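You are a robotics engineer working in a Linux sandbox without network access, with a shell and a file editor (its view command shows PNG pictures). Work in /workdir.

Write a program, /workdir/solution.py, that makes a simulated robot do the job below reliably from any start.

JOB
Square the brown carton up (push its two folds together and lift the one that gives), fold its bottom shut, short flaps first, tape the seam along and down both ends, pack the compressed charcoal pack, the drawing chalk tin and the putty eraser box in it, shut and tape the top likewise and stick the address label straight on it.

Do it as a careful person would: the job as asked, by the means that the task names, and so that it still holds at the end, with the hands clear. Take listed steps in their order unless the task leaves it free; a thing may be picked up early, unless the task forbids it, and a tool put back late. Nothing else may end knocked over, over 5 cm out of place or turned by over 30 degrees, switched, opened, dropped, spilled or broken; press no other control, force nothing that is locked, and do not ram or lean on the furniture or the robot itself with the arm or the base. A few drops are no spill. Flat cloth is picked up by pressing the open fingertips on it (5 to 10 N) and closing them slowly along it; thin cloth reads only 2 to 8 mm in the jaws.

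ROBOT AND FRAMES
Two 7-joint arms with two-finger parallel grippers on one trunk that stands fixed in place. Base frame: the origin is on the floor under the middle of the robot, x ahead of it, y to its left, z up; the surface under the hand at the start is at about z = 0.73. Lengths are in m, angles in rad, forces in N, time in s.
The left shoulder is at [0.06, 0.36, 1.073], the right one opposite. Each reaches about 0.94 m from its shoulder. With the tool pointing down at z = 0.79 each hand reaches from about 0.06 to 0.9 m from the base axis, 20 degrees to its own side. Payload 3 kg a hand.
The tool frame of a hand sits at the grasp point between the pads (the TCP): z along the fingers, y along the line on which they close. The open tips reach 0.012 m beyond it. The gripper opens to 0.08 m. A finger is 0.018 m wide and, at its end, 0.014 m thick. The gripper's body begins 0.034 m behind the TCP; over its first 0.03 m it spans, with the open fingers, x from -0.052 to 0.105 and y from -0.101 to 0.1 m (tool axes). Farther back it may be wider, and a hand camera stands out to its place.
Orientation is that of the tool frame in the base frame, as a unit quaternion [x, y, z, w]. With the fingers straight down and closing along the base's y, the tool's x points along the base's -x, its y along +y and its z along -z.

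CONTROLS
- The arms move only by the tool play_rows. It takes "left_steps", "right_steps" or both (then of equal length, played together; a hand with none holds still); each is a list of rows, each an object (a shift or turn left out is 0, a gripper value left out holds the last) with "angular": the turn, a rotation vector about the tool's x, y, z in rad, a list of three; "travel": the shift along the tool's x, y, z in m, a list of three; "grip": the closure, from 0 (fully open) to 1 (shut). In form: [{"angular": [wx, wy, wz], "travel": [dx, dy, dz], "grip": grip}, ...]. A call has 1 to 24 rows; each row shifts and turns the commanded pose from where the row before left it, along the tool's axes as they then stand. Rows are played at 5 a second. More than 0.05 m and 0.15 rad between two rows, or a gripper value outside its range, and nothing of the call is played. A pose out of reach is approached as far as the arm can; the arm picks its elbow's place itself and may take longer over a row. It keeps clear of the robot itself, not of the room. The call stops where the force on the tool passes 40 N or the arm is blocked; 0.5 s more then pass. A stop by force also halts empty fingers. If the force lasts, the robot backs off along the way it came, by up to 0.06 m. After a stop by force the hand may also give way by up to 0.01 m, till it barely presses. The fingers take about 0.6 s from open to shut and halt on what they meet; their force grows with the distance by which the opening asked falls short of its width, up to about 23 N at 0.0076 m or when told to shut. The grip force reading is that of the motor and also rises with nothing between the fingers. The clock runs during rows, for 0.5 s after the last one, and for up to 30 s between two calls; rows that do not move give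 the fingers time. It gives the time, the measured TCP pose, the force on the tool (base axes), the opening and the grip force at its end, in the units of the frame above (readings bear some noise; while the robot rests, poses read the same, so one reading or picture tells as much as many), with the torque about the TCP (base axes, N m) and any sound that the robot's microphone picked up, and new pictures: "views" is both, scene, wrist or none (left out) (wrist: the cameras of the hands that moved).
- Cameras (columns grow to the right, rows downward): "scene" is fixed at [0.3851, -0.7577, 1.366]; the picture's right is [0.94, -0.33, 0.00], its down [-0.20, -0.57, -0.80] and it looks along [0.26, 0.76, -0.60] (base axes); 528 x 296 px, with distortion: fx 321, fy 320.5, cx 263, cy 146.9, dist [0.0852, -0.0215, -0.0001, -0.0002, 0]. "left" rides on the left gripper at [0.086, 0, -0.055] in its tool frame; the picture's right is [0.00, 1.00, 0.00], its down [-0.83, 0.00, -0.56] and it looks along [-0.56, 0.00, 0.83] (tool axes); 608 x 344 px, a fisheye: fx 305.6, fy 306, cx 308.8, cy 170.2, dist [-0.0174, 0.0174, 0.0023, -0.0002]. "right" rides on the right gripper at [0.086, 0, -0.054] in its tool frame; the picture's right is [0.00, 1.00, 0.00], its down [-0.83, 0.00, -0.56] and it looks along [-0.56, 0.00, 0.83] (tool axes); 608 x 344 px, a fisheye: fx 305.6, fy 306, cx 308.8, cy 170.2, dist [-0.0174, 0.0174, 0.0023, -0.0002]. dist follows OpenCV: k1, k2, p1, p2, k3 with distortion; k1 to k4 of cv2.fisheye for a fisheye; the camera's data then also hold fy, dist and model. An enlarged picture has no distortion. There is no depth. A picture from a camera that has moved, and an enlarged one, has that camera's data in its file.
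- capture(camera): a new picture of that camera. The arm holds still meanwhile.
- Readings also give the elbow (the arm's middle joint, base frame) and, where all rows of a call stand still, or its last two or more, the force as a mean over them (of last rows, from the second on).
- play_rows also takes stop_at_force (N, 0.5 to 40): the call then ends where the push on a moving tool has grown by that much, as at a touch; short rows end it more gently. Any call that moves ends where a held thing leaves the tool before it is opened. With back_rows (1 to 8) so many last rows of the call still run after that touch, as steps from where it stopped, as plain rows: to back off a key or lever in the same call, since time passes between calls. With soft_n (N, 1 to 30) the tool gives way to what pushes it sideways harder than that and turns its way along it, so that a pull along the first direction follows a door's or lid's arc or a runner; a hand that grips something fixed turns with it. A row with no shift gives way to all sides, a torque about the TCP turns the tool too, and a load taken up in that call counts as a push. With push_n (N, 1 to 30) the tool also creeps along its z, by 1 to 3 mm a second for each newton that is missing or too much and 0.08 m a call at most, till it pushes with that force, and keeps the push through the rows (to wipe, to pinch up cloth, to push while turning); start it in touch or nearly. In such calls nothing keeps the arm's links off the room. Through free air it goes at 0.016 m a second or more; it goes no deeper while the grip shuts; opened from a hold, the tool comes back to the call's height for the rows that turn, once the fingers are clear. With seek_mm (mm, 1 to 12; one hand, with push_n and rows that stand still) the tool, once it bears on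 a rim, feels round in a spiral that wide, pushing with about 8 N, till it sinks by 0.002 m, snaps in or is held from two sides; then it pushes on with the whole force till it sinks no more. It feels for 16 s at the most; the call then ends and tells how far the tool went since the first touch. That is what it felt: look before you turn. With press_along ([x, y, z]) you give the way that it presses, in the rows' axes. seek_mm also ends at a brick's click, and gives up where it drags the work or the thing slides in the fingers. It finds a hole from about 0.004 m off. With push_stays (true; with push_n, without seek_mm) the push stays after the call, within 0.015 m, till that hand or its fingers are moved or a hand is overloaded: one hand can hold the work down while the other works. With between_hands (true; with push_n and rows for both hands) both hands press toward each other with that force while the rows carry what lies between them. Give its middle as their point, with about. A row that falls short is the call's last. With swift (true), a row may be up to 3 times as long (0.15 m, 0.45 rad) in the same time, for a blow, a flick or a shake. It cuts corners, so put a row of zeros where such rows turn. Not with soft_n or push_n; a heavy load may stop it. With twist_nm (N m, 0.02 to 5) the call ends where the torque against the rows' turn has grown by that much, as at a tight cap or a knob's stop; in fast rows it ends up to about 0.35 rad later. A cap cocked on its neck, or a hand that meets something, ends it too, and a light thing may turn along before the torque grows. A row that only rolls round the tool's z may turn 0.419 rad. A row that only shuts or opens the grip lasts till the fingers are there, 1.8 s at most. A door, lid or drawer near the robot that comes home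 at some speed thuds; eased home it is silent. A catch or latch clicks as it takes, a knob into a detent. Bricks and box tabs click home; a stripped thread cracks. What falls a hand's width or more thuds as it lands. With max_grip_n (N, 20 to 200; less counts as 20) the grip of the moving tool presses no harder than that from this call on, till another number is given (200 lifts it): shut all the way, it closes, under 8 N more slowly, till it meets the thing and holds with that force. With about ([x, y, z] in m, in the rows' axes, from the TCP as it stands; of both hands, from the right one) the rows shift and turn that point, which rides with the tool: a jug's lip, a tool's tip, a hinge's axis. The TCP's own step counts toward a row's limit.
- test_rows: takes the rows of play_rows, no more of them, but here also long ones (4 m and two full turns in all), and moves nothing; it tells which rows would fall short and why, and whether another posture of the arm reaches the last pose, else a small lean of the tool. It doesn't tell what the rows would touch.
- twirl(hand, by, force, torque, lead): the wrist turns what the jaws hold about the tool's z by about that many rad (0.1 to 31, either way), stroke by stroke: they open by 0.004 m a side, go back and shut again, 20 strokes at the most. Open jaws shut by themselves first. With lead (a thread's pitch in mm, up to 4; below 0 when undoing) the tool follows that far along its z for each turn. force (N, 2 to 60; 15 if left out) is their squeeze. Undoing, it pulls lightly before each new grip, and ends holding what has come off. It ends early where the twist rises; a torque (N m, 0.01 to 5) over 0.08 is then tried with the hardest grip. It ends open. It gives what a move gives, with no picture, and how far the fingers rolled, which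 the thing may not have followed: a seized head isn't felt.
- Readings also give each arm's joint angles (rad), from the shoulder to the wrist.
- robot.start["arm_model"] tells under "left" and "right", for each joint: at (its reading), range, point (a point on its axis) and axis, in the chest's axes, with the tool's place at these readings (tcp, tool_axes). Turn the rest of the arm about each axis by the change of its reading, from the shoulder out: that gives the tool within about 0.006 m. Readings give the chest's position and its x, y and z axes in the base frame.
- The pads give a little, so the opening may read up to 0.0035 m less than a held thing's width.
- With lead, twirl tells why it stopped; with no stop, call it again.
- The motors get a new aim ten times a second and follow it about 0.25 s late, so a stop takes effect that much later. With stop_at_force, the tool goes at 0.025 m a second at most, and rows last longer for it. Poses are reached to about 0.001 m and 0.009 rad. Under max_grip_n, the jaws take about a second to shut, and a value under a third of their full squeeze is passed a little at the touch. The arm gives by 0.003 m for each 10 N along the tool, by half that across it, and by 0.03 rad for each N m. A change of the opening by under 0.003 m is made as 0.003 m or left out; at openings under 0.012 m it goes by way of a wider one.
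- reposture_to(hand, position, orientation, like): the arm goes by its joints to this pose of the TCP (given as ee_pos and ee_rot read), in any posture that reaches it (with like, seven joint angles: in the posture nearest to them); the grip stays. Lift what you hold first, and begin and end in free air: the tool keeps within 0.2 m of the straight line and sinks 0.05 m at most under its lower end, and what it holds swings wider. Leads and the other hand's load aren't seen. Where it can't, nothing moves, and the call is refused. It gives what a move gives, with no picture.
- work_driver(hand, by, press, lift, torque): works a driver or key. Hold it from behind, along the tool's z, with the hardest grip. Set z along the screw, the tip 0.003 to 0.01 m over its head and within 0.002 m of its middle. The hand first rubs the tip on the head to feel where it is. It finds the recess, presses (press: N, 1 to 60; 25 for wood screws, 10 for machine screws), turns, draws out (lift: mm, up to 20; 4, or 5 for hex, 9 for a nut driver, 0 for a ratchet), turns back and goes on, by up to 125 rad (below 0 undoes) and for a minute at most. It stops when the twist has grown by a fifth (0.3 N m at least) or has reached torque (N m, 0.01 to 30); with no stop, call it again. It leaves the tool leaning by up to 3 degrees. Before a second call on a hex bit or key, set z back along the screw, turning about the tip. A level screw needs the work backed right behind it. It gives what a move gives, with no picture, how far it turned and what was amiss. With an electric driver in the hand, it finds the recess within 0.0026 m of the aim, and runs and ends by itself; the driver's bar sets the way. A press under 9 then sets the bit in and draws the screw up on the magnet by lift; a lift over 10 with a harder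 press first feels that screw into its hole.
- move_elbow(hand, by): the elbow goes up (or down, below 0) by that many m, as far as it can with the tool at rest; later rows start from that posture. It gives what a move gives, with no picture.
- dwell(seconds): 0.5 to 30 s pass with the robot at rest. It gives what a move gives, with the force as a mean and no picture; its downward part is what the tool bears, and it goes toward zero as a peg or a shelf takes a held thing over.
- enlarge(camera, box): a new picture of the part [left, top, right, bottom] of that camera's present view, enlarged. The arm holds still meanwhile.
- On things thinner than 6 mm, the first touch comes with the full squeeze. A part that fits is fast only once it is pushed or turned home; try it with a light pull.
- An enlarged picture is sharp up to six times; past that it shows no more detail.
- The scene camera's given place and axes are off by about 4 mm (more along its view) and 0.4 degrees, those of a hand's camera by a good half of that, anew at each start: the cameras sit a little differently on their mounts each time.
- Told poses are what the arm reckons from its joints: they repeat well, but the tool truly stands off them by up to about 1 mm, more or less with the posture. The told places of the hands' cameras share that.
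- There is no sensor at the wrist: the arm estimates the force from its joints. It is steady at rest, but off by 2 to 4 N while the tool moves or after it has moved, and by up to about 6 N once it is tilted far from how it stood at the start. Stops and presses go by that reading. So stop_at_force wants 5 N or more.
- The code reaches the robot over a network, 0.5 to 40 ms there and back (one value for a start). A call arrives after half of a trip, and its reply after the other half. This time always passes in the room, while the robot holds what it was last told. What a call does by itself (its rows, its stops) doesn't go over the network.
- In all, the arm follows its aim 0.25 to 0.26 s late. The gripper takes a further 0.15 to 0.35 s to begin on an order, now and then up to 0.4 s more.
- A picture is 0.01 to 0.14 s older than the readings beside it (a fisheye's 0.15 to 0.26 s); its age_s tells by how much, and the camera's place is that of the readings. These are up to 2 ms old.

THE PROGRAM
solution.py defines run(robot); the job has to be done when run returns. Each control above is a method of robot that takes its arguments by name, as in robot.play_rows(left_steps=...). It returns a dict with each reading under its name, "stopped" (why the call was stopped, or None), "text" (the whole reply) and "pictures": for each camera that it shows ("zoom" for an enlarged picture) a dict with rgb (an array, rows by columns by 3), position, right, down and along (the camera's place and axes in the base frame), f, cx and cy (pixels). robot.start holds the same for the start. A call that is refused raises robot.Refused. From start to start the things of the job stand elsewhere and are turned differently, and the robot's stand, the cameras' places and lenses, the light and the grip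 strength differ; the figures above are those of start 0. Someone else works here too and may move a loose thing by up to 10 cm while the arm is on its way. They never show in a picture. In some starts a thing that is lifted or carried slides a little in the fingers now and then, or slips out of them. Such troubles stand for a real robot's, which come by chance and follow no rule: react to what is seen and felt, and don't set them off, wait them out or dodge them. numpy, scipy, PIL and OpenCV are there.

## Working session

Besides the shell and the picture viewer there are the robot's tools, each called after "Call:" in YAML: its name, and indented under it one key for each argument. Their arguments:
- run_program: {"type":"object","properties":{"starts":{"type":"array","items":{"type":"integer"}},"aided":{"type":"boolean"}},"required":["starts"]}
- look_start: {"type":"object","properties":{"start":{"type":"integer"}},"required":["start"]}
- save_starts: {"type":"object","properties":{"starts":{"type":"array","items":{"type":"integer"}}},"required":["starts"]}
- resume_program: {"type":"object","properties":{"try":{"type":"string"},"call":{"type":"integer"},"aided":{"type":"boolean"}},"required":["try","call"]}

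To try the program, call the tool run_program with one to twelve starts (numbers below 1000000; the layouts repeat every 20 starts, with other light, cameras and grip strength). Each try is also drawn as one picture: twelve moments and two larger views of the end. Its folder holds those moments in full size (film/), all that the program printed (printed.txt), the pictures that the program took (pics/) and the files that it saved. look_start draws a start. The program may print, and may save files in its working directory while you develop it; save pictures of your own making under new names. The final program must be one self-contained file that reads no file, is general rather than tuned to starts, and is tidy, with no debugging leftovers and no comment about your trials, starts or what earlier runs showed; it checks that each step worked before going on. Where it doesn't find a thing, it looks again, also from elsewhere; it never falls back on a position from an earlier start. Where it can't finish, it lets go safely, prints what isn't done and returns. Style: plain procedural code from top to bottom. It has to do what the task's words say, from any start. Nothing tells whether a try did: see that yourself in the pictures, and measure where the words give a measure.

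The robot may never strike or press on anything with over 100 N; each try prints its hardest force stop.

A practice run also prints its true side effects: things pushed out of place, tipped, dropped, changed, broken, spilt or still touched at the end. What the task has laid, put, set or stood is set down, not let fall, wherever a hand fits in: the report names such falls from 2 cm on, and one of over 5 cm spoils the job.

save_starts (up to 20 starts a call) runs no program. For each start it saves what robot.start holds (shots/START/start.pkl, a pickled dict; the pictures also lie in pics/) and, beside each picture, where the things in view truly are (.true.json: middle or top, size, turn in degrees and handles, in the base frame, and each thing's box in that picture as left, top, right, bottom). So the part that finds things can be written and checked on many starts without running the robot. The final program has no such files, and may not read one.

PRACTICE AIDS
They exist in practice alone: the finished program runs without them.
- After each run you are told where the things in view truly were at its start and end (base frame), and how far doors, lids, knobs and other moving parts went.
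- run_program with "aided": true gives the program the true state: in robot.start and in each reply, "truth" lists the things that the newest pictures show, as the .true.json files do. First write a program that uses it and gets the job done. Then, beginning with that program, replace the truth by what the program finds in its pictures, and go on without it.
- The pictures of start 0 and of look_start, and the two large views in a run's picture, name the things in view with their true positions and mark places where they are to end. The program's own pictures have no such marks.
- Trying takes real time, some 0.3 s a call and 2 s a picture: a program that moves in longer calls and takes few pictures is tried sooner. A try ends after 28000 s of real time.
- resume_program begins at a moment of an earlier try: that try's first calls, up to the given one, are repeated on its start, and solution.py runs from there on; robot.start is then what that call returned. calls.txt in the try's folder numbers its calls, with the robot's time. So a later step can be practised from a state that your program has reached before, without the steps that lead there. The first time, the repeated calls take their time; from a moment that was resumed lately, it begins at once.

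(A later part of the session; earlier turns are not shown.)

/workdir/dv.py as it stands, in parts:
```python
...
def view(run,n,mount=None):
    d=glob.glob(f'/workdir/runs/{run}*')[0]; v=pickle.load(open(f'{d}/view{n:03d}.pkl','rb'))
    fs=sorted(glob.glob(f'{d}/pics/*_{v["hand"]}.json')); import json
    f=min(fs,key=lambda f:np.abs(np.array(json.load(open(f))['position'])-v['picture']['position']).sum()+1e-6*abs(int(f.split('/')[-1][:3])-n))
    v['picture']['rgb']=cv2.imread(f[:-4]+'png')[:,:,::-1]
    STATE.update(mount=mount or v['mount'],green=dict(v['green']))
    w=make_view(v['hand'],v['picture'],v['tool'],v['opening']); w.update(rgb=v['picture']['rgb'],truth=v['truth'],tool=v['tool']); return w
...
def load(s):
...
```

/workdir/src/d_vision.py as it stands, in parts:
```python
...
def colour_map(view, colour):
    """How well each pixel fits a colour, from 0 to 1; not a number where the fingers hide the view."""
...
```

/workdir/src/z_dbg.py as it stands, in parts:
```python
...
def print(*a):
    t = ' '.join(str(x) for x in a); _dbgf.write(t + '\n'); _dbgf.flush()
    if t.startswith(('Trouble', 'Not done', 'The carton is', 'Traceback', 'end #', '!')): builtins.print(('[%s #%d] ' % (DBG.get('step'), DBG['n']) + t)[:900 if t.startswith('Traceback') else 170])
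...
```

```bash
cd /workdir; ls shots/0/pics; python3 - <<'E'
import json,glob
for s in range(20):
    f=sorted(glob.glob(f'shots/{s}/pics/*scene*.true.json'))[0]
    d=json.load(open(f)); d=d['things'] if isinstance(d,dict) else d
    print(s,[(t['name'][:14],[round(x,2) for x in t.get('centre',t.get('top',[]))],[round(x,2) for x in t.get('size',[])]) for t in d if 'carton' not in t['name'] and not any(k in t['name'] for k in ('charcoal','chalk','eraser','label','gun','board'))])
E
```

```text
000_left.json
000_left.png
000_left.true.json
000_right.json
000_right.png
000_right.true.json
000_scene.json
000_scene.png
000_scene.true.json
0 []
1 []
2 []
3 []
4 []
5 []
6 []
7 []
8 []
9 []
10 []
11 []
12 []
13 []
14 []
15 []
16 []
17 []
18 []
19 []
```

View /workdir/start0/pics/000_scene.png

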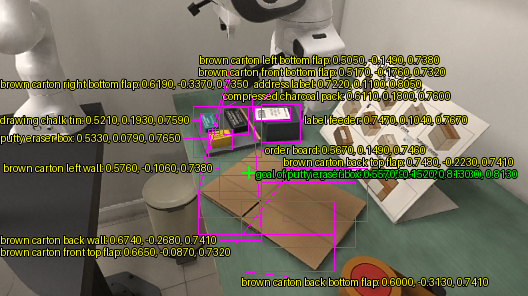

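```bash
cd /workdir && ls runs | tail -15; cat t35.py; cat t34.py; cat dv.py; cat lg; grep -n "Trouble\|out of reach" runs/121_*143/dbg.txt | head -30
```

```text
120_start207
120_start209
120_start210
121_start134
121_start135
121_start136
121_start137
121_start138
121_start139
121_start140
121_start141
121_start142
121_start143
121_start144
121_start145
from dv import *
import re,os
out=[]
for d in sorted(glob.glob('runs/111_*')+glob.glob('runs/12[01]_*')+glob.glob('runs/119_*')):
    r=d[5:]; L=[l for l in open(d+'/log.txt') if 'handle_in_view' in l]
    g=re.findall(r'PRESS \S+ \S+ \S+ (\S+)',open(d+'/dbg.txt').read())
    rat=[]; seated=None
    for l in L:
        n=int(l.split()[0]); a=np.sum(colour_map(view(r,n),'red')>0.5)
        if 'take_gun' in l: seated=a
        else: rat.append(round(100*(a/seated-1)))
    out.append((float(g[0]) if g else 0,r,rat))
for o in sorted(out): print(*o)
from dv import *
import sys
r=sys.argv[1]; ims=[]
ns=[int(l.split()[0]) for l in open(f'runs/{r}/log.txt') if 'handle_in_view' in l]
for n in ns[int(sys.argv[2]):int(sys.argv[3])]:
    v=view(r,n); a=np.sum(colour_map(v,'red')>0.5); im=np.ascontiguousarray(v['rgb'][:,170:450,::-1]); cv2.putText(im,f'{n} {a}',(5,20),0,0.6,(0,255,255),1); ims.append(im); print(n,a,end='; ')
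sheet(ims,6)
import glob,pickle,sys,time
for f in ('a_head','b_shapes','c_robot','d_vision'): exec(open(f'/workdir/src/{f}.py').read())
np.set_printoptions(precision=4,suppress=True,linewidth=170)
def view(run,n,mount=None):
    d=glob.glob(f'/workdir/runs/{run}*')[0]; v=pickle.load(open(f'{d}/view{n:03d}.pkl','rb'))
    fs=sorted(glob.glob(f'{d}/pics/*_{v["hand"]}.json')); import json
    f=min(fs,key=lambda f:np.abs(np.array(json.load(open(f))['position'])-v['picture']['position']).sum()+1e-6*abs(int(f.split('/')[-1][:3])-n))
    v['picture']['rgb']=cv2.imread(f[:-4]+'png')[:,:,::-1]
    STATE.update(mount=mount or v['mount'],green=dict(v['green']))
    w=make_view(v['hand'],v['picture'],v['tool'],v['opening']); w.update(rgb=v['picture']['rgb'],truth=v['truth'],tool=v['tool']); return w
def overlay(v,faces,z=1,crop=False,colour=None):
    im=np.ascontiguousarray(v['rgb'][:,:,::-1]) if colour is None else np.dstack([(np.nan_to_num(colour_map(v,colour),nan=0.4)*255).astype(np.uint8)]*3)
    im=cv2.resize(im,None,fx=z,fy=z,interpolation=cv2.INTER_CUBIC)
    e,s,o=outline(faces,v); P=(project(v,on_edges(faces,e,s))+0.5)*z-0.5
    for u in P: cv2.circle(im,tuple(int(round(a)) for a in u),1,(255,255,0),-1)
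    if crop: a=np.maximum(P.min(0)-25,0).astype(int); b=(P.max(0)+25).astype(int); im=im[a[1]:b[1],a[0]:b[0]]
    return im
def sheet(ims,cols,f='/workdir/v/a.png'):
    rows=[]
    for i in range(0,len(ims),cols):
        h=max(m.shape[0] for m in ims[i:i+cols]); rows.append(np.hstack([np.pad(m,((0,h-m.shape[0]),(0,4),(0,0))) for m in ims[i:i+cols]]))
    w=max(r.shape[1] for r in rows); cv2.imwrite(f,np.vstack([np.pad(r,((0,4),(0,w-r.shape[1]),(0,0))) for r in rows]))
def load(s):
    import json,cam
    T={}
    for f in sorted(glob.glob(f'/workdir/shots/{s}/pics/*.true.json')):
        t=json.load(open(f)); t=t['things'] if isinstance(t,dict) else t
        T.update({a['name']:a for a in t})
    st=cam.load(f'/workdir/shots/{s}/start.pkl'); STATE.update(mount={h:np.eye(4) for h in HANDS},green={}); V={}
    for h in HANDS:
        P=shift(*st[h+'_ee_pos']); P[:3,:3]=Rotation.from_quat(st[h+'_ee_rot']).as_matrix()
        V[h]=make_view(h,st['pictures'][h],P,st[h+'_opening']); V[h]['rgb']=st['pictures'][h]['rgb']
    return T,V
FULL={'charcoal pack':'compressed charcoal pack','chalk tin':'drawing chalk tin','eraser box':'putty eraser box'}
def rect(v,P):
    u=project(v,P).astype(np.float32); return cv2.remap(np.ascontiguousarray(v['rgb'][:,:,::-1]),u[...,0],u[...,1],cv2.INTER_CUBIC)
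def wall(v,box,end):
    ys,zs=np.meshgrid(np.arange(0.06,-0.06,-0.0005),np.arange(0.005,-0.1,-0.0005))
    im=rect(v,apply(box,np.stack([0*ys+end*(HALF_LENGTH+CARD),ys,LID+zs],-1))); im=np.clip(im*(150/im.mean()),0,255).astype(np.uint8)
    for k in range(0,10): cv2.line(im,(0,10+20*k),(8,10+20*k),(255,255,255),1)
    return im
#!/bin/sh
# lg <try> <from> <to> [pattern]: compact log
awk -v a=$2 -v b=$3 '$1>=a && $1<=b' /workdir/runs/$1*/log.txt | grep -v ' capt ' | grep -E "${4:-.}" | sed 's/E\[[^]]*\]//g; s/<[a-z<][^|]*//; s/; the commanded pose.*//; s/, /,/g; s/  */ /g; s/ play / /; s/stops so far: [0-9]*//' | cut -c1-250
58:Trouble: the tape gun has twisted in the jaws
117:Trouble: the tape gun has slid in the jaws
122:Trouble: the tape gun slipped out of the jaws
127:Trouble: the tape gun has slid in the jaws
131:Trouble: the tape gun has slid in the jaws
135:Trouble: the tape gun has slid in the jaws
139:Trouble: the tape gun has slid in the jaws
143:Trouble: the tape gun has slid in the jaws
147:Trouble: the tape gun has slid in the jaws
149:Trouble: the tape gun slipped out of the jaws
160:Trouble: the tape gun has slid in the jaws
184:   #727 take_label:1512 left hand out of reach, approached as far as the arm can: row 3 (row 3: joint 6 at its end (1 is at the shoulder); short by 0.025 m and 0.0 rad)
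185:Trouble: a pose is out of reach
```

```bash
cd /workdir && cat > t35.py <<'E'
from dv import *
import re,os
out=[]
for d in sorted(glob.glob('runs/111_*')+glob.glob('runs/12[01]_*')+glob.glob('runs/119_*')):
    r=d[5:]; LL=open(d+'/log.txt').read().split('\n')
    g=re.findall(r'PRESS \S+ \S+ \S+ (\S+)',open(d+'/dbg.txt').read())
    rat=[]; seated=None
    for i,l in enumerate(LL):
        if 'handle_in_view' not in l: continue
        n=int(l.split()[0]); a=np.sum(colour_map(view(r,n),'red')>0.5)
        if 'seize' in LL[i-1]: seated=a
        elif seated: rat.append(round(100*(a/seated-1)))
    out.append((float(g[0]) if g else 0,r,rat))
for o in sorted(out): print(*o)
E
python3 t35.py; ./lg 121_start143 715 730
```

```text
0 119_start202 []
0 119_start208 []
0 119_start213 []
0 119_start219 []
20.3 121_start134 [21, 3, 5]
21.1 121_start143 [10, 14, 27, 117, 21, 34, 81, -43, 121, 8]
21.4 120_start203 [0]
22.8 111_start113 [-1, 0]
23.2 111_start114 [-1, 2]
23.6 121_start135 [0, 1]
26.4 121_start139 [13, 0, -1]
27.0 121_start141 [1, 1]
27.5 121_start144 [-2, 0]
27.7 121_start137 [-3, -2]
27.7 121_start145 [-34, 1, 0]
27.8 120_start210 [-2]
29.0 111_start115 [-40, 3, -1]
29.1 119_start201 []
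29.7 111_start120 [-1, -1]
31.6 111_start121 [0, 0]
32.4 120_start207 [-2]
34.2 120_start206 [-2]
35.0 120_start209 [0, 3]
35.1 111_start123 [-3, -3]
37.3 111_start112 [-3, -2]
37.7 121_start140 [-1, -2]
38.5 121_start136 [-1, -1]
39.7 111_start118 [-2, -3]
40.4 121_start142 [-2]
40.7 120_start200 [-2]
40.9 111_start117 [-3, -1]
41.2 111_start116 [-1, 0]
41.3 120_start204 [-2]
42.9 111_start122 [-1, -1]
43.1 121_start138 [-3, 0]
43.3 120_start205 [-2]
44.0 111_start119 [1, 1]
44.2 119_start216 []
715 t1355 straighten:468| L[0.6181,-0.1484,1.0682] F[-0.5,0.1,-4.4] o0.0638 | bbf=90 btf=90 ftf=90 ltf=90 lw=89 rbf=90 rtf=90 c[0.62,-0.293,0.777] y180 t90 | 
716 t1358 repo straighten:471| L[0.6181,-0.148,1.0684] F[-0.3,0.9,-2.4] o0.0638 | bbf=90 btf=90 ftf=90 ltf=90 lw=89 rbf=90 rtf=90 c[0.62,-0.293,0.777] y180 t90 | 
717 t1361 travel:488| L[0.4662,-0.0595,1.0979] F[-1.3,-0.3,-1.0] o0.0638 R[0.468,-0.3622,1.0982] F[1.5,1.9,0.3] o0.0560 | bbf=90 btf=90 ftf=90 ltf=90 rbf=90 rtf=90 c[0.62,-0.293,0.777] y180 t90 | 
720 t1365 travel:488| R[0.7718,-0.3209,0.9402] F[0.8,0.4,-1.9] o0.0560 | bbf=90 btf=90 fbf=90 ftf=90 lbf=90 ltf=90 lw=89 rtf=90 c[0.62,-0.293,0.777] y180 t90 | 
722 t1370 travel:488| R[0.4799,-0.5797,1.1008] F[0.8,-0.2,0.5] o0.0560 | bbf=90 btf=90 ftf=90 ltf=90 rtf=90 c[0.62,-0.293,0.777] y180 t90 | 
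723 t1373 travel:488| L[0.5907,0.1212,1.0289] F[-0.4,-0.2,-0.2] o0.0638 | bbf=90 btf=90 ftf=90 ltf=90 rtf=90 c[0.62,-0.293,0.777] y180 t90 | 
725 t1378 travel:488| L[0.5775,0.1423,0.9419] F[0.6,-0.7,0.3] o0.0799 | bbf=90 btf=90 ftf=90 ltf=90 rtf=90 c[0.62,-0.293,0.777] y180 t90 | 
727 t1380 take_label:1512| L[0.5873,0.1415,0.8365] F[0.4,-1.3,-1.1] o0.0297 | bbf=90 btf=90 lbf=90 ltf=90 rtf=90 c[0.62,-0.293,0.777] y180 t90 | left hand out of reach,approached as far as the arm can: row 3 (row 3: joint 6 at its end (1 is at the sh
728 t1381 let_go:1586| L[0.5681,0.1465,0.8688] F[-0.7,-1.2,-1.1] o0.0297 R[0.4801,-0.5789,1.1413] F[1.1,-0.3,-0.5] o0.0560 | bbf=90 btf=90 lbf=90 ltf=90 lw=89 rtf=90 c[0.62,-0.293,0.777] y180 t90 | 
729 t1383 straighten:468| L[0.5681,0.1452,1.0602] F[0.1,1.5,-0.3] o0.0297 | btf=90 ltf=90 rtf=90 c[0.62,-0.293,0.777] y180 t90 | 
730 t1388 repo straighten:471| L[0.48,0.1602,1.1001] F[-2.2,-1.2,-2.0] o0.0297 | c[0.62,-0.293,0.777] y180 t90 | 
```

```bash
cd /workdir && ls runs/121_start143 | grep -v "view\|state"; sed -n 722,735p runs/121_start143/calls.txt | cut -c1-200; awk '$1>=705 && $1<=742' runs/121_start143/log.txt | grep -v capt | cut -d'|' -f1,2 | cut -c1-200; sed -n 176,195p runs/121_start143/dbg.txt
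```

```text
calls.txt
dbg.txt
film
film.png
log.txt
pics
printed.txt
solution.py
722 1370.1 s play_rows
723 1373.3 s play_rows
724 1373.3 s capture
725 1378.1 s play_rows
726 1378.1 s capture
727 1379.7 s play_rows
728 1380.8 s play_rows
729 1382.9 s play_rows
730 1387.5 s reposture_to
731 1389.4 s play_rows
732 1391.3 s play_rows
733 1391.3 s capture
734 1396.3 s play_rows
735 1396.3 s capture
705 t1336 play roll:1209<cut_tape:1240 | R[0.4185, -0.2046, 0.9394] F[0.5, 0.4, -4.2] o0.0234 E[ 0.2  -0.4   1.37] 
706 t1337 play roll:1209<cut_tape:1240 | R[0.4303, -0.2048, 0.9438] F[0.9, -0.5, -5.0] o0.0231 E[ 0.2  -0.4   1.36] 
707 t1341 play roll:1209<cut_tape:1243 | R[0.39, -0.4053, 1.0152] F[1.5, 1.7, -5.0] o0.0224 E[ 0.15 -0.43  1.38] 
708 t1345 play run_gun:1275<tape_seam:1293 | R[0.6218, -0.5062, 0.7852] F[-0.6, -0.8, -5.3] o0.0218 E[ 0.29 -0.43  1.29] 
709 t1347 play travel:488<lay_gun:875 | R[0.5687, -0.5403, 0.7852] F[1.2, -0.9, -4.1] o0.0220 E[ 0.26 -0.45  1.31] 
710 t1349 play lay_gun:876<run_gun:1276 | R[0.5666, -0.5416, 0.7589] F[0.4, -1.8, -3.5] o0.0220 E[ 0.28 -0.45  1.3 ] 
711 t1350 play set_jaws:417<release:431 | R[0.5666, -0.5416, 0.759] F[0.4, -1.9, -1.0] o0.0560 E[ 0.28 -0.45  1.3 ] 
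712 t1352 play lay_gun:879<run_gun:1276 | R[0.5678, -0.5421, 0.9275] F[0.8, -2.0, -0.6] o0.0560 E[ 0.19 -0.41  1.37] 
713 t1353 play run_gun:1277<tape_seam:1293 | L[0.6184, -0.1494, 0.8638] F[-2.4, -1.3, -1.5] o0.0638 E[0.37 0.33 1.15] 
714 t1354 play run_gun:1278<tape_seam:1293 | L[0.6187, -0.1487, 0.9585] F[-0.6, -0.5, -4.0] o0.0638 E[0.36 0.34 1.2 ] 
715 t1355 play straighten:468<travel:484 | L[0.6181, -0.1484, 1.0682] F[-0.5, 0.1, -4.4] o0.0638 E[0.34 0.35 1.24] 
716 t1358 repo straighten:471<travel:484 | L[0.6181, -0.148, 1.0684] F[-0.3, 0.9, -2.4] o0.0638 E[0.23 0.22 1.31] 
717 t1361 play travel:488<look_at:703 | L[0.4662, -0.0595, 1.0979] F[-1.3, -0.3, -1.0] o0.0638 E[0.11 0.32 1.39] R[0.468, -0.3622, 1.0982] F[1.5, 1.9, 0.3] o0.0560 E[-0.04 -0.33  1.38] 
720 t1365 play travel:488<look_at:703 | R[0.7718, -0.3209, 0.9402] F[0.8, 0.4, -1.9] o0.0560 E[ 0.34 -0.39  1.24] 
722 t1370 play travel:488<rest:495 | R[0.4799, -0.5797, 1.1008] F[0.8, -0.2, 0.5] o0.0560 E[ 0.06 -0.37  1.4 ] 
723 t1373 play travel:488<look_at:703 | L[0.5907, 0.1212, 1.0289] F[-0.4, -0.2, -0.2] o0.0638 E[0.17 0.3  1.37] 
725 t1378 play travel:488<hover_over:781 | L[0.5775, 0.1423, 0.9419] F[0.6, -0.7, 0.3] o0.0799 E[0.15 0.16 1.32] 
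727 t1380 play take_label:1512<<module>:74 | L[0.5873, 0.1415, 0.8365] F[0.4, -1.3, -1.1] o0.0297 E[0.24 0.21 1.3 ] 
728 t1381 play let_go:1586<<module>:74 | L[0.5681, 0.1465, 0.8688] F[-0.7, -1.2, -1.1] o0.0297 E[0.22 0.22 1.32] R[0.4801, -0.5789, 1.1413] F[1.1, -0.3, -0.5] o0.0560 E[ 0.05 -0.37  1.4 ] 
729 t1383 play straighten:468<travel:484 | L[0.5681, 0.1452, 1.0602] F[0.1, 1.5, -0.3] o0.0297 E[0.04 0.22 1.37] 
730 t1388 repo straighten:471<travel:484 | L[0.48, 0.1602, 1.1001] F[-2.2, -1.2, -2.0] o0.0297 E[0.05 0.35 1.4 ] 
731 t1389 play travel:488<rest:495 | L[0.4801, 0.1599, 1.1001] F[0.1, -1.9, -0.2] o0.0297 E[0.05 0.35 1.4 ] R[0.4804, -0.5796, 1.1005] F[1.4, -0.5, -1.4] o0.0560 E[ 0.06 -0.37  1.4 ] 
732 t1391 play travel:488<look_at:703 | L[0.5917, 0.1235, 1.0285] F[-0.8, -0.8, -0.8] o0.0297 E[0.18 0.31 1.37] 
734 t1396 play travel:488<hover_over:781 | L[0.5767, 0.1427, 0.9416] F[0.7, -1.1, -1.6] o0.0799 E[0.2  0.32 1.37] 
736 t1398 play take_label:1512<<module>:74 | L[0.5891, 0.1412, 0.8115] F[0.1, 0.0, -1.2] o0.0295 E[0.28 0.31 1.31] 
737 t1401 play take_label:1513<<module>:74 | L[0.6264, 0.1311, 0.8268] F[-1.3, 0.9, 0.1] o0.0295 E[0.29 0.3  1.3 ] 
738 t1402 play take_label:1514<<module>:74 | L[0.6243, 0.1318, 0.8297] F[-0.4, 0.3, -1.6] o0.0116 E[0.29 0.31 1.3 ] 
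739 t1403 play set_jaws:417<take_label:1515 | L[0.6242, 0.1318, 0.8292] F[0.3, -1.5, -0.5] o0.0004 E[0.29 0.31 1.3 ] 
740 t1404 play take_label:1516<<module>:74 | L[0.6149, 0.1348, 0.8599] F[0.4, 1.5, -1.4] o0.0004 E[0.27 0.31 1.32] 
741 t1406 play take_label:1517<<module>:74 | L[0.5855, 0.1415, 0.9502] F[1.2, -0.9, -1.3] o0.0004 E[0.2  0.32 1.37] 
   #706 roll:1209 heard: snap
  fit 718 brown upri q0.98 (0.618 -0.211 -0.1) [91 86 87 90 90] err -1.3 0.4 -0.1 bbf=90 btf=90 fbf=90 ftf=90 ltf=90 rtf=90
GAINS [0.51 0.52 0.54 0.55 0.56 0.55 0.54 0.52 0.52 0.52 0.6 ]
GAINS [0.43 0.36 0.34 0.34]
GAINS [0.21 0.17 0.17 0.16]
== 16 take the label  #721 t1365
  fit 724 white  q1.00 (0.662 0.122 -13.9) err -0.8 -0.5 0.1 
  fit 726 white  q1.00 (0.663 0.123 -13.8) err 0.1 0.8 0.2 
   #727 take_label:1512 left hand out of reach, approached as far as the arm can: row 3 (row 3: joint 6 at its end (1 is at the shoulder); short by 0.025 m and 0.0 rad)
Trouble: a pose is out of reach
  fit 733 white  q1.00 (0.662 0.122 -13.9) err -1.1 -0.3 0.1 
  fit 735 white  q1.00 (0.663 0.122 -13.8) err 0.2 0.5 0.2 
  fit 742 white  q0.00 (0.663 0.122 -13.8) err 50.2 -11.5 0.2 
== 17 lay the label on the carton  #742 t1406
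  fit 754 brown upri q0.89 (0.617 -0.211 -0.2) [91 86 87 90 90] err -1.6 0.9 -0.2 bbf=90 btf=90 fbf=90 ftf=90 ltf=90 rtf=90
  fit 754 white  q1.00 (0.608 -0.170 0.1) err -2.6 1.1 0.1 
== 18 press the label on  #755 t1434
  fit 770 brown upri q0.89 (0.618 -0.211 -0.0) [91 86 87 90 90] err -1.4 1.2 -0.0 bbf=90 btf=90 fbf=90 ftf=90 ltf=90 rtf=90
  fit 770 white  q1.00 (0.609 -0.170 0.0) err -2.4 1.1 0.0 
== 19 put the tape gun back  #771 t1457
```

```bash
cd /workdir && sed -n '44,75p;108,175p' runs/121_start143/dbg.txt | grep -v "brown\|GAINS" | cut -c1-150
```

```text
PRESS 0.116 3.6 0.0223 21.1
PRESS 0.114 3.6 0.0223 21.6
PRESS 0.112 3.6 0.0225 21.3
   #149 roll:1209 heard: rip
   #154 roll:1209 heard: rip
   #156 roll:1209 heard: rip
   #160 roll:1209 heard: rip, rip, rip
   #161 roll:1209 heard: rip, rip, rip
   #162 roll:1209 heard: rip
PRESS -0.118 4.1 0.0232 20.4
PRESS -0.116 4.9 0.0237 20.8
PRESS -0.114 4.9 0.0241 21.3
PRESS -0.112 4.8 0.0244 20.8
   #166 roll:1209 heard: rip
Trouble: the tape gun has twisted in the jaws
   #167 let_go:1577 heard: rip, snap
== 7 lay the tape gun aside  #180 t336
  fit 182 red gun_ q1.00 (0.606 -0.727 0.3) err 1.9 3.4 0.3 
== 8 turn the carton over  #182 t340
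== 9 open the top  #198 t373
== 10 pack the charcoal pack  #226 t423
  fit 233 white  q1.00 (0.662 0.122 -13.8) err -1.0 -0.5 0.2 
  fit 237 print  q0.00 (0.500 0.115 90.0) err -50.0 -30.0 -2.0 
== 14 fold the top's long flaps  #350 t622
== 15 tape the top  #372 t668
  fit 379 red gun_ q1.00 (0.606 -0.727 0.2) err 2.0 3.4 0.2 
  fit 383 red gun_ q1.00 (0.607 -0.727 0.4) 
Trouble: the tape gun has slid in the jaws
  fit 408 red gun_ q1.00 (0.606 -0.725 0.2) err 1.4 3.1 0.2 
  fit 412 red gun_ q1.00 (0.606 -0.725 0.4) 
   #419 run_gun:1255 stopped in row 7 (right hand): the held thing left the tool; the commanded pose is now the measured one
Trouble: the tape gun slipped out of the jaws
  fit 432 red gun_ q0.57 (0.623 -0.504 -6.6) err 1.8 3.5 16.4 
  fit 432 red gun_ q0.95 (0.623 -0.504 -22.7) err 1.7 3.4 0.3 
  fit 436 red gun_ q1.00 (0.624 -0.504 -22.7) 
Trouble: the tape gun has slid in the jaws
  fit 461 red gun_ q1.00 (0.606 -0.727 0.3) err 1.2 4.0 0.3 
  fit 465 red gun_ q1.00 (0.606 -0.726 0.5) 
Trouble: the tape gun has slid in the jaws
  fit 490 red gun_ q1.00 (0.607 -0.726 0.2) err 1.4 4.0 0.2 
  fit 494 red gun_ q1.00 (0.607 -0.726 0.4) 
Trouble: the tape gun has slid in the jaws
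  fit 519 red gun_ q1.00 (0.605 -0.726 0.4) err 1.5 4.6 0.4 
  fit 523 red gun_ q1.00 (0.606 -0.726 0.7) 
Trouble: the tape gun has slid in the jaws
  fit 550 red gun_ q1.00 (0.606 -0.728 0.0) err 1.4 3.7 0.0 
  fit 554 red gun_ q1.00 (0.607 -0.728 0.2) 
Trouble: the tape gun has slid in the jaws
  fit 579 red gun_ q1.00 (0.607 -0.727 0.4) err 1.3 3.4 0.4 
  fit 583 red gun_ q1.00 (0.607 -0.727 0.5) 
Trouble: the tape gun has slid in the jaws
   #594 travel:488 heard: thud stopped in row 10 (right hand): the held thing left the tool; the commanded pose is now the measured one
Trouble: the tape gun slipped out of the jaws
  fit 606 red gun_ q0.00 (0.631 -0.603 0.5) err 83.8 -141.6 71.5 
  fit 606 red gun_ q0.94 (0.549 -0.459 -70.4) err 1.1 2.7 0.6 
  fit 620 red gun_ q0.98 (0.549 -0.460 -70.3) err 1.8 1.6 0.7 
  fit 626 red gun_ q0.51 (0.595 -0.655 9.0) err 2.3 3.1 55.0 
  fit 626 red gun_ q0.98 (0.595 -0.656 -44.9) err 2.3 3.1 1.1 
  fit 639 red gun_ q0.98 (0.596 -0.655 -44.9) err 2.7 3.3 1.1 
  fit 643 red gun_ q1.00 (0.597 -0.657 -44.9) 
Trouble: the tape gun has slid in the jaws
  fit 670 red gun_ q1.00 (0.606 -0.727 0.1) err 1.6 3.8 0.1 
  fit 674 red gun_ q1.00 (0.607 -0.727 0.3) 
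PRESS 0.118 3.0 0.022 21.4
PRESS 0.116 3.3 0.0223 20.5
PRESS 0.114 3.5 0.0223 21.1
PRESS 0.112 3.3 0.0225 20.7
   #688 roll:1209 heard: rip
   #693 roll:1209 heard: rip
   #695 roll:1209 heard: rip
   #699 roll:1209 heard: rip, rip, rip
   #700 roll:1209 heard: rip, rip
   #701 roll:1209 heard: rip
PRESS -0.118 5.1 0.0235 21.0
   #702 roll:1209 heard: rip, snap, rip
```

```bash
cd /workdir && grep -n "handle_in_view" runs/121_start143/log.txt | cut -d' ' -f1,2 | tr '\n' ' '; echo; python3 t34.py 121_start143 4 16
```

```text
21:21 t0 139:139 t0 144:144 t0 387:387 t0 392:392 t0 416:416 t0 440:440 t0 445:445 t0 469:469 t0 474:474 t0 498:498 t0 503:503 t0 527:527 t0 532:532 t0 558:558 t0 563:563 t0 587:587 t0 592:592 t0 647:647 t0 652:652 t0 678:678 t0 683:683 t0 
392 45012; 416 40810; 440 39289; 445 49901; 469 39744; 474 86404; 498 39780; 503 48001; 527 40224; 532 53706; 558 40059; 563 72393; 
```

View /workdir/v/a.png

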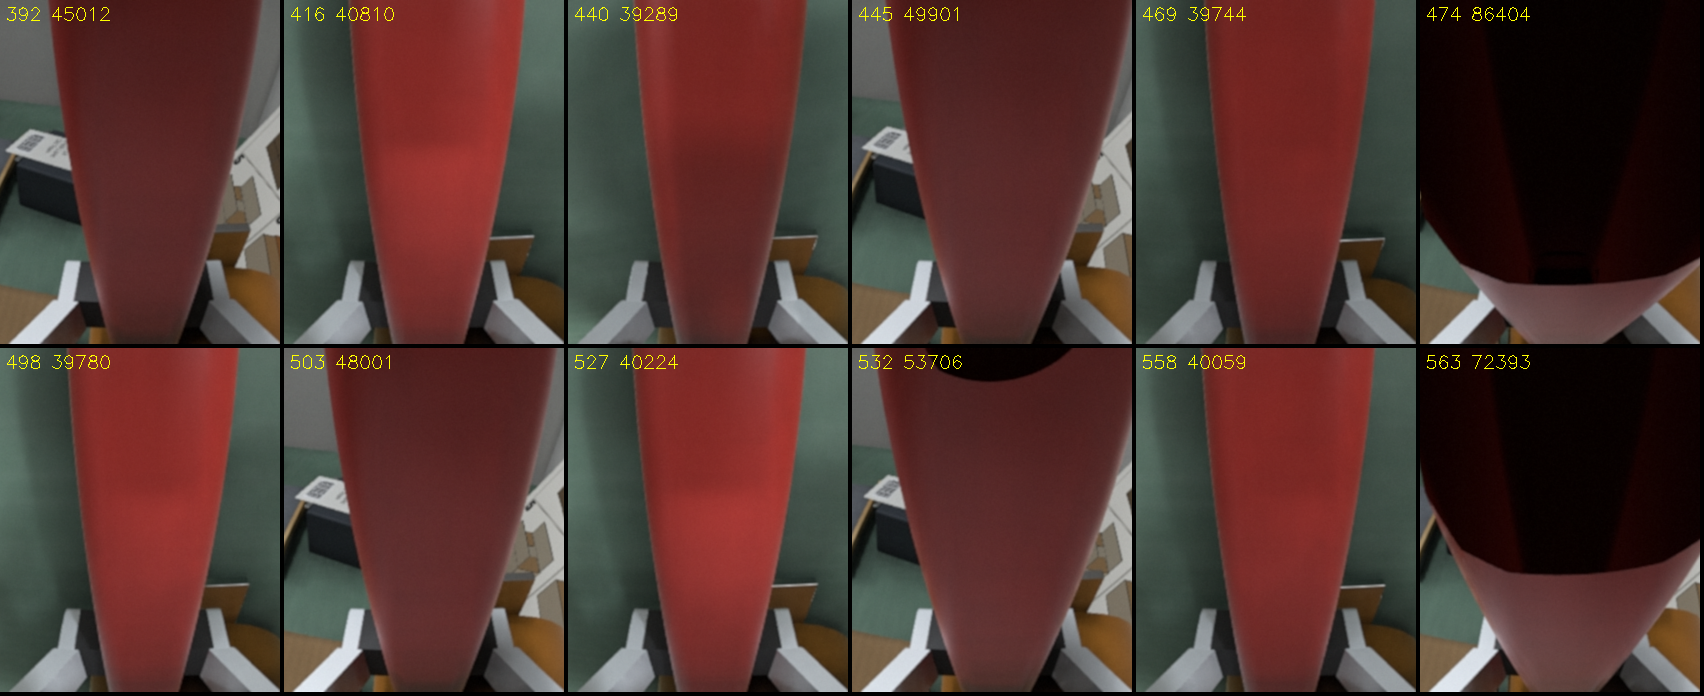

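```bash
cd /workdir && awk '($1>=466 && $1<=480)' runs/121_start143/log.txt | cut -d'|' -f1,2,4 | sed 's/E\[[^]]*\]//g' | cut -c1-170; awk '($1>=136 && $1<=145)' runs/121_start143/log.txt | cut -d'|' -f1,2,4 | sed 's/E\[[^]]*\]//g' | cut -c1-170; grep -n "gun" runs/121_start143/printed.txt | cut -c1-250 | head
```

```text
466 t848 play take_gun:866<run_gun:1253 | R[0.5341, -0.7529, 0.8132] F[0.6, -0.7, 0.9] o0.0560  | 
467 t850 play take_gun:867<run_gun:1253 | R[0.5333, -0.7529, 0.7578] F[1.8, -1.5, -0.1] o0.0560  | 
468 t851 play set_jaws:417<seize:424 | R[0.533, -0.7531, 0.7582] F[1.6, -2.2, -0.1] o0.0220  | 
469 t0 capt pictures:697<handle_in_view:859 |  | taken
470 t852 play take_gun:870<run_gun:1253 | R[0.5337, -0.7527, 0.7812] F[0.6, -0.7, -4.1] o0.0220  | 
471 t854 play run_gun:1254<tape_seam:1293 | R[0.6198, -0.5067, 0.7822] F[0.7, -2.3, -3.8] o0.0220  | 
472 t859 play run_gun:1255<tape_seam:1293 | R[0.7398, -0.4285, 0.9724] F[1.6, 0.8, -5.1] o0.0220  | 
473 t861 play roll:1209<run_gun:1256 | R[0.7529, -0.2083, 0.9565] F[2.9, -0.1, -3.2] o0.0220  | 
474 t0 capt pictures:697<handle_in_view:859 |  | taken
475 t865 play let_go:1577<<module>:74 | R[0.7531, -0.4314, 1.0372] F[2.5, 1.9, -2.8] o0.0220  | 
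476 t870 play travel:488<lay_gun:875 | R[0.5329, -0.7565, 0.929] F[1.4, -1.1, -4.9] o0.0220  | 
477 t877 play lay_gun:876<let_go:1578 | R[0.5335, -0.7563, 0.7588] F[1.5, -1.3, 0.9] o0.0220  | 
478 t879 play set_jaws:417<release:431 | R[0.533, -0.7558, 0.7593] F[1.6, -0.5, -0.6] o0.0560  | 
479 t881 play lay_gun:879<let_go:1578 | R[0.5331, -0.755, 0.9277] F[-0.4, -2.1, -0.8] o0.0560  | 
480 t882 play let_go:1586<<module>:74 | L[0.549, -0.2116, 0.8764] F[1.0, -0.8, -0.4] o0.0638  R[0.5336, -0.7547, 0.9666] F[2.0, 0.9, -1.2] o0.0560  | 
136 t253 play take_gun:866<run_gun:1253 | R[0.5337, -0.7526, 0.8133] F[1.3, -1.6, 1.0] o0.0561  | 
137 t256 play take_gun:867<run_gun:1253 | R[0.5332, -0.7525, 0.7576] F[0.8, 0.1, -0.5] o0.0561  | 
138 t257 play set_jaws:417<seize:424 | R[0.533, -0.7524, 0.7578] F[-0.8, 1.3, 1.7] o0.0220  | 
139 t0 capt pictures:697<handle_in_view:859 |  | taken
140 t258 play take_gun:870<run_gun:1253 | R[0.5332, -0.7524, 0.7829] F[1.2, -1.1, -3.9] o0.0220  | 
141 t260 play run_gun:1254<tape_seam:1293 | R[0.6266, -0.5066, 0.7834] F[2.5, 0.0, -5.4] o0.0220  | 
142 t265 play run_gun:1255<tape_seam:1293 | R[0.7418, -0.4319, 1.0538] F[-0.1, 1.2, -5.2] o0.0220  | 
143 t267 play roll:1209<run_gun:1256 | R[0.7595, -0.2121, 1.0339] F[1.4, 1.0, -3.5] o0.0220  | 
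144 t0 capt pictures:697<handle_in_view:859 |  | taken
145 t268 play roll:1209<press_on_wall:1218 | R[0.7433, -0.212, 1.0343] F[5.6, 1.4, -3.4] o0.0220  | 
1:[6 #166] Trouble: the tape gun has twisted in the jaws
2:[15 #392] Trouble: the tape gun has slid in the jaws
3:[15 #420] Trouble: the tape gun slipped out of the jaws
4:[15 #445] Trouble: the tape gun has slid in the jaws
5:[15 #474] Trouble: the tape gun has slid in the jaws
6:[15 #503] Trouble: the tape gun has slid in the jaws
7:[15 #532] Trouble: the tape gun has slid in the jaws
8:[15 #563] Trouble: the tape gun has slid in the jaws
9:[15 #592] Trouble: the tape gun has slid in the jaws
10:[15 #595] Trouble: the tape gun slipped out of the jaws
```

```bash
cd /workdir && cat > t36.py <<'E'
from dv import *
v=view('121_start143',445); print(v['truth'].keys()); print(v['truth'].get('red tape gun'))
v=view('121_start143',440); print(v['truth'].keys()); print(v['truth'].get('red tape gun'))
v=view('121_start143',432); print(v['truth'].get('red tape gun'))
E
python3 t36.py; cat mkx.py; cat x.py | head -40
```

```text
dict_keys(['brown carton', 'compressed charcoal pack', 'brown carton inside', 'drawing chalk tin', 'putty eraser box', 'address label', 'brown carton right top flap', 'red tape gun', 'brown carton back top flap', 'brown carton front top flap', 'brown carton right wall', 'brown carton right bottom flap', 'brown carton back wall', 'brown carton back bottom flap', 'brown carton front bottom flap', 'brown carton left top flap'])
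{'name': 'red tape gun', 'centre': [0.78, -0.206, 0.927], 'size': [0.307, 0.125, 0.058], 'yaw': 36.0, 'tilt': 98, 'foot_top_z': [0.762, 1.092], 'handles': [[0.746, -0.218, 1.015]]}
dict_keys(['brown carton', 'compressed charcoal pack', 'brown carton inside', 'drawing chalk tin', 'putty eraser box', 'address label', 'brown carton right top flap', 'red tape gun', 'brown carton back top flap', 'brown carton front top flap', 'brown carton right wall', 'brown carton back wall', 'brown carton back bottom flap', 'brown carton front bottom flap', 'brown carton left top flap', 'brown carton left bottom flap'])
{'name': 'red tape gun', 'centre': [0.586, -0.498, 0.759], 'size': [0.307, 0.125, 0.058], 'yaw': -23.0, 'tilt': 0, 'foot_top_z': [0.73, 0.788], 'handles': [[0.494, -0.477, 0.759]]}
{'name': 'red tape gun', 'centre': [0.585, -0.501, 0.759], 'size': [0.307, 0.125, 0.058], 'yaw': -23.0, 'tilt': 0, 'foot_top_z': [0.73, 0.788], 'handles': [[0.492, -0.48, 0.759]]}
#!/usr/bin/env python3
# mkx.py <try> <state step> <call> <experiment file>: experiment() runs with that step's STATE, aim = measured
import sys,glob,base64,os
src=''.join(open(f'/workdir/src/{f}.py').read() for f in ('a_head','b_shapes','c_robot','d_vision','e_steps'))
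t,first,call,x=sys.argv[1:]
f=glob.glob(f'/workdir/runs/{t}*/state_{int(first):02d}_*.pkl')[0]
res=base64.b64encode(open(f,'rb').read()).decode()
src+=f'\n\nFIRST,LAST,FIRST_CALL,RESYNC,RESUME=0,99,{call},{int(f[:-4].split("_")[-1])!=int(call)},{res!r}\nINJECT={os.environ.get("INJECT")}\n'+open('/workdir/src/z_dbg.py').read()+'''
print=builtins.print
def zoom(name,c,half=0.25):
    p=DBG.get('scene') or call('capture',camera='scene')['pictures']['scene']; DBG['scene']=p
    d=np.array(c)-p['position']; z=d@p['along']; u=p['cx']+p['f']*(d@p['right'])/z; v=p['cy']+p['f']*(d@p['down'])/z; r=p['f']*half/z
    cv2.imwrite(name+'.png',np.asarray(call('enlarge',camera='scene',box=[int(b) for b in (max(0,u-r),max(0,v-r),min(527,u+r),min(295,v+r))])['pictures']['zoom']['rgb'])[:,:,::-1])
def snap(name,hand): cv2.imwrite(name+'.png',np.asarray(call('capture',camera=hand)['pictures'][hand]['rgb'])[:,:,::-1])
'''+open(x).read()+'\ndef _run(robot):\n    begin(robot); experiment()\n'
open('/workdir/solution.py','w').write(src); compile(src,'solution.py','exec')
def experiment():
    l, r = tool(LEFT)[:3,3], tool(RIGHT)[:3,3]
    mid=(l+r)/2; d=r-l; yaw=np.degrees(np.arctan2(d[1],d[0]))
    box=box_frame(mid[0],mid[1],yaw)
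    def show(t): 
        T=DBG['T']; print(t,round(STATE['readings']['time'],1),force(LEFT),force(RIGHT),reading(LEFT,'opening'),[T.get('brown carton '+k,{}).get('now') for k in ('left top flap','right top flap','left wall')])
    def pose(hand, angle):
        return box @ short_flap_push(hand, angle)
    call('capture',camera='left');call('capture',camera='right')
    show('start')
    for gap in (0.033, 0.028, 0.0235):
        play({hand: [aim(hand)] for hand in HANDS}, gap=gap); show(gap)
    call('dwell',seconds=8); show('d')
    for gap in (0.04, 0.06, JAWS):
        play({hand: [aim(hand)] for hand in HANDS}, gap=gap)
    both(pose, [(a,) for a in range(110,59,-10)], speed=0.1); show('end')
```

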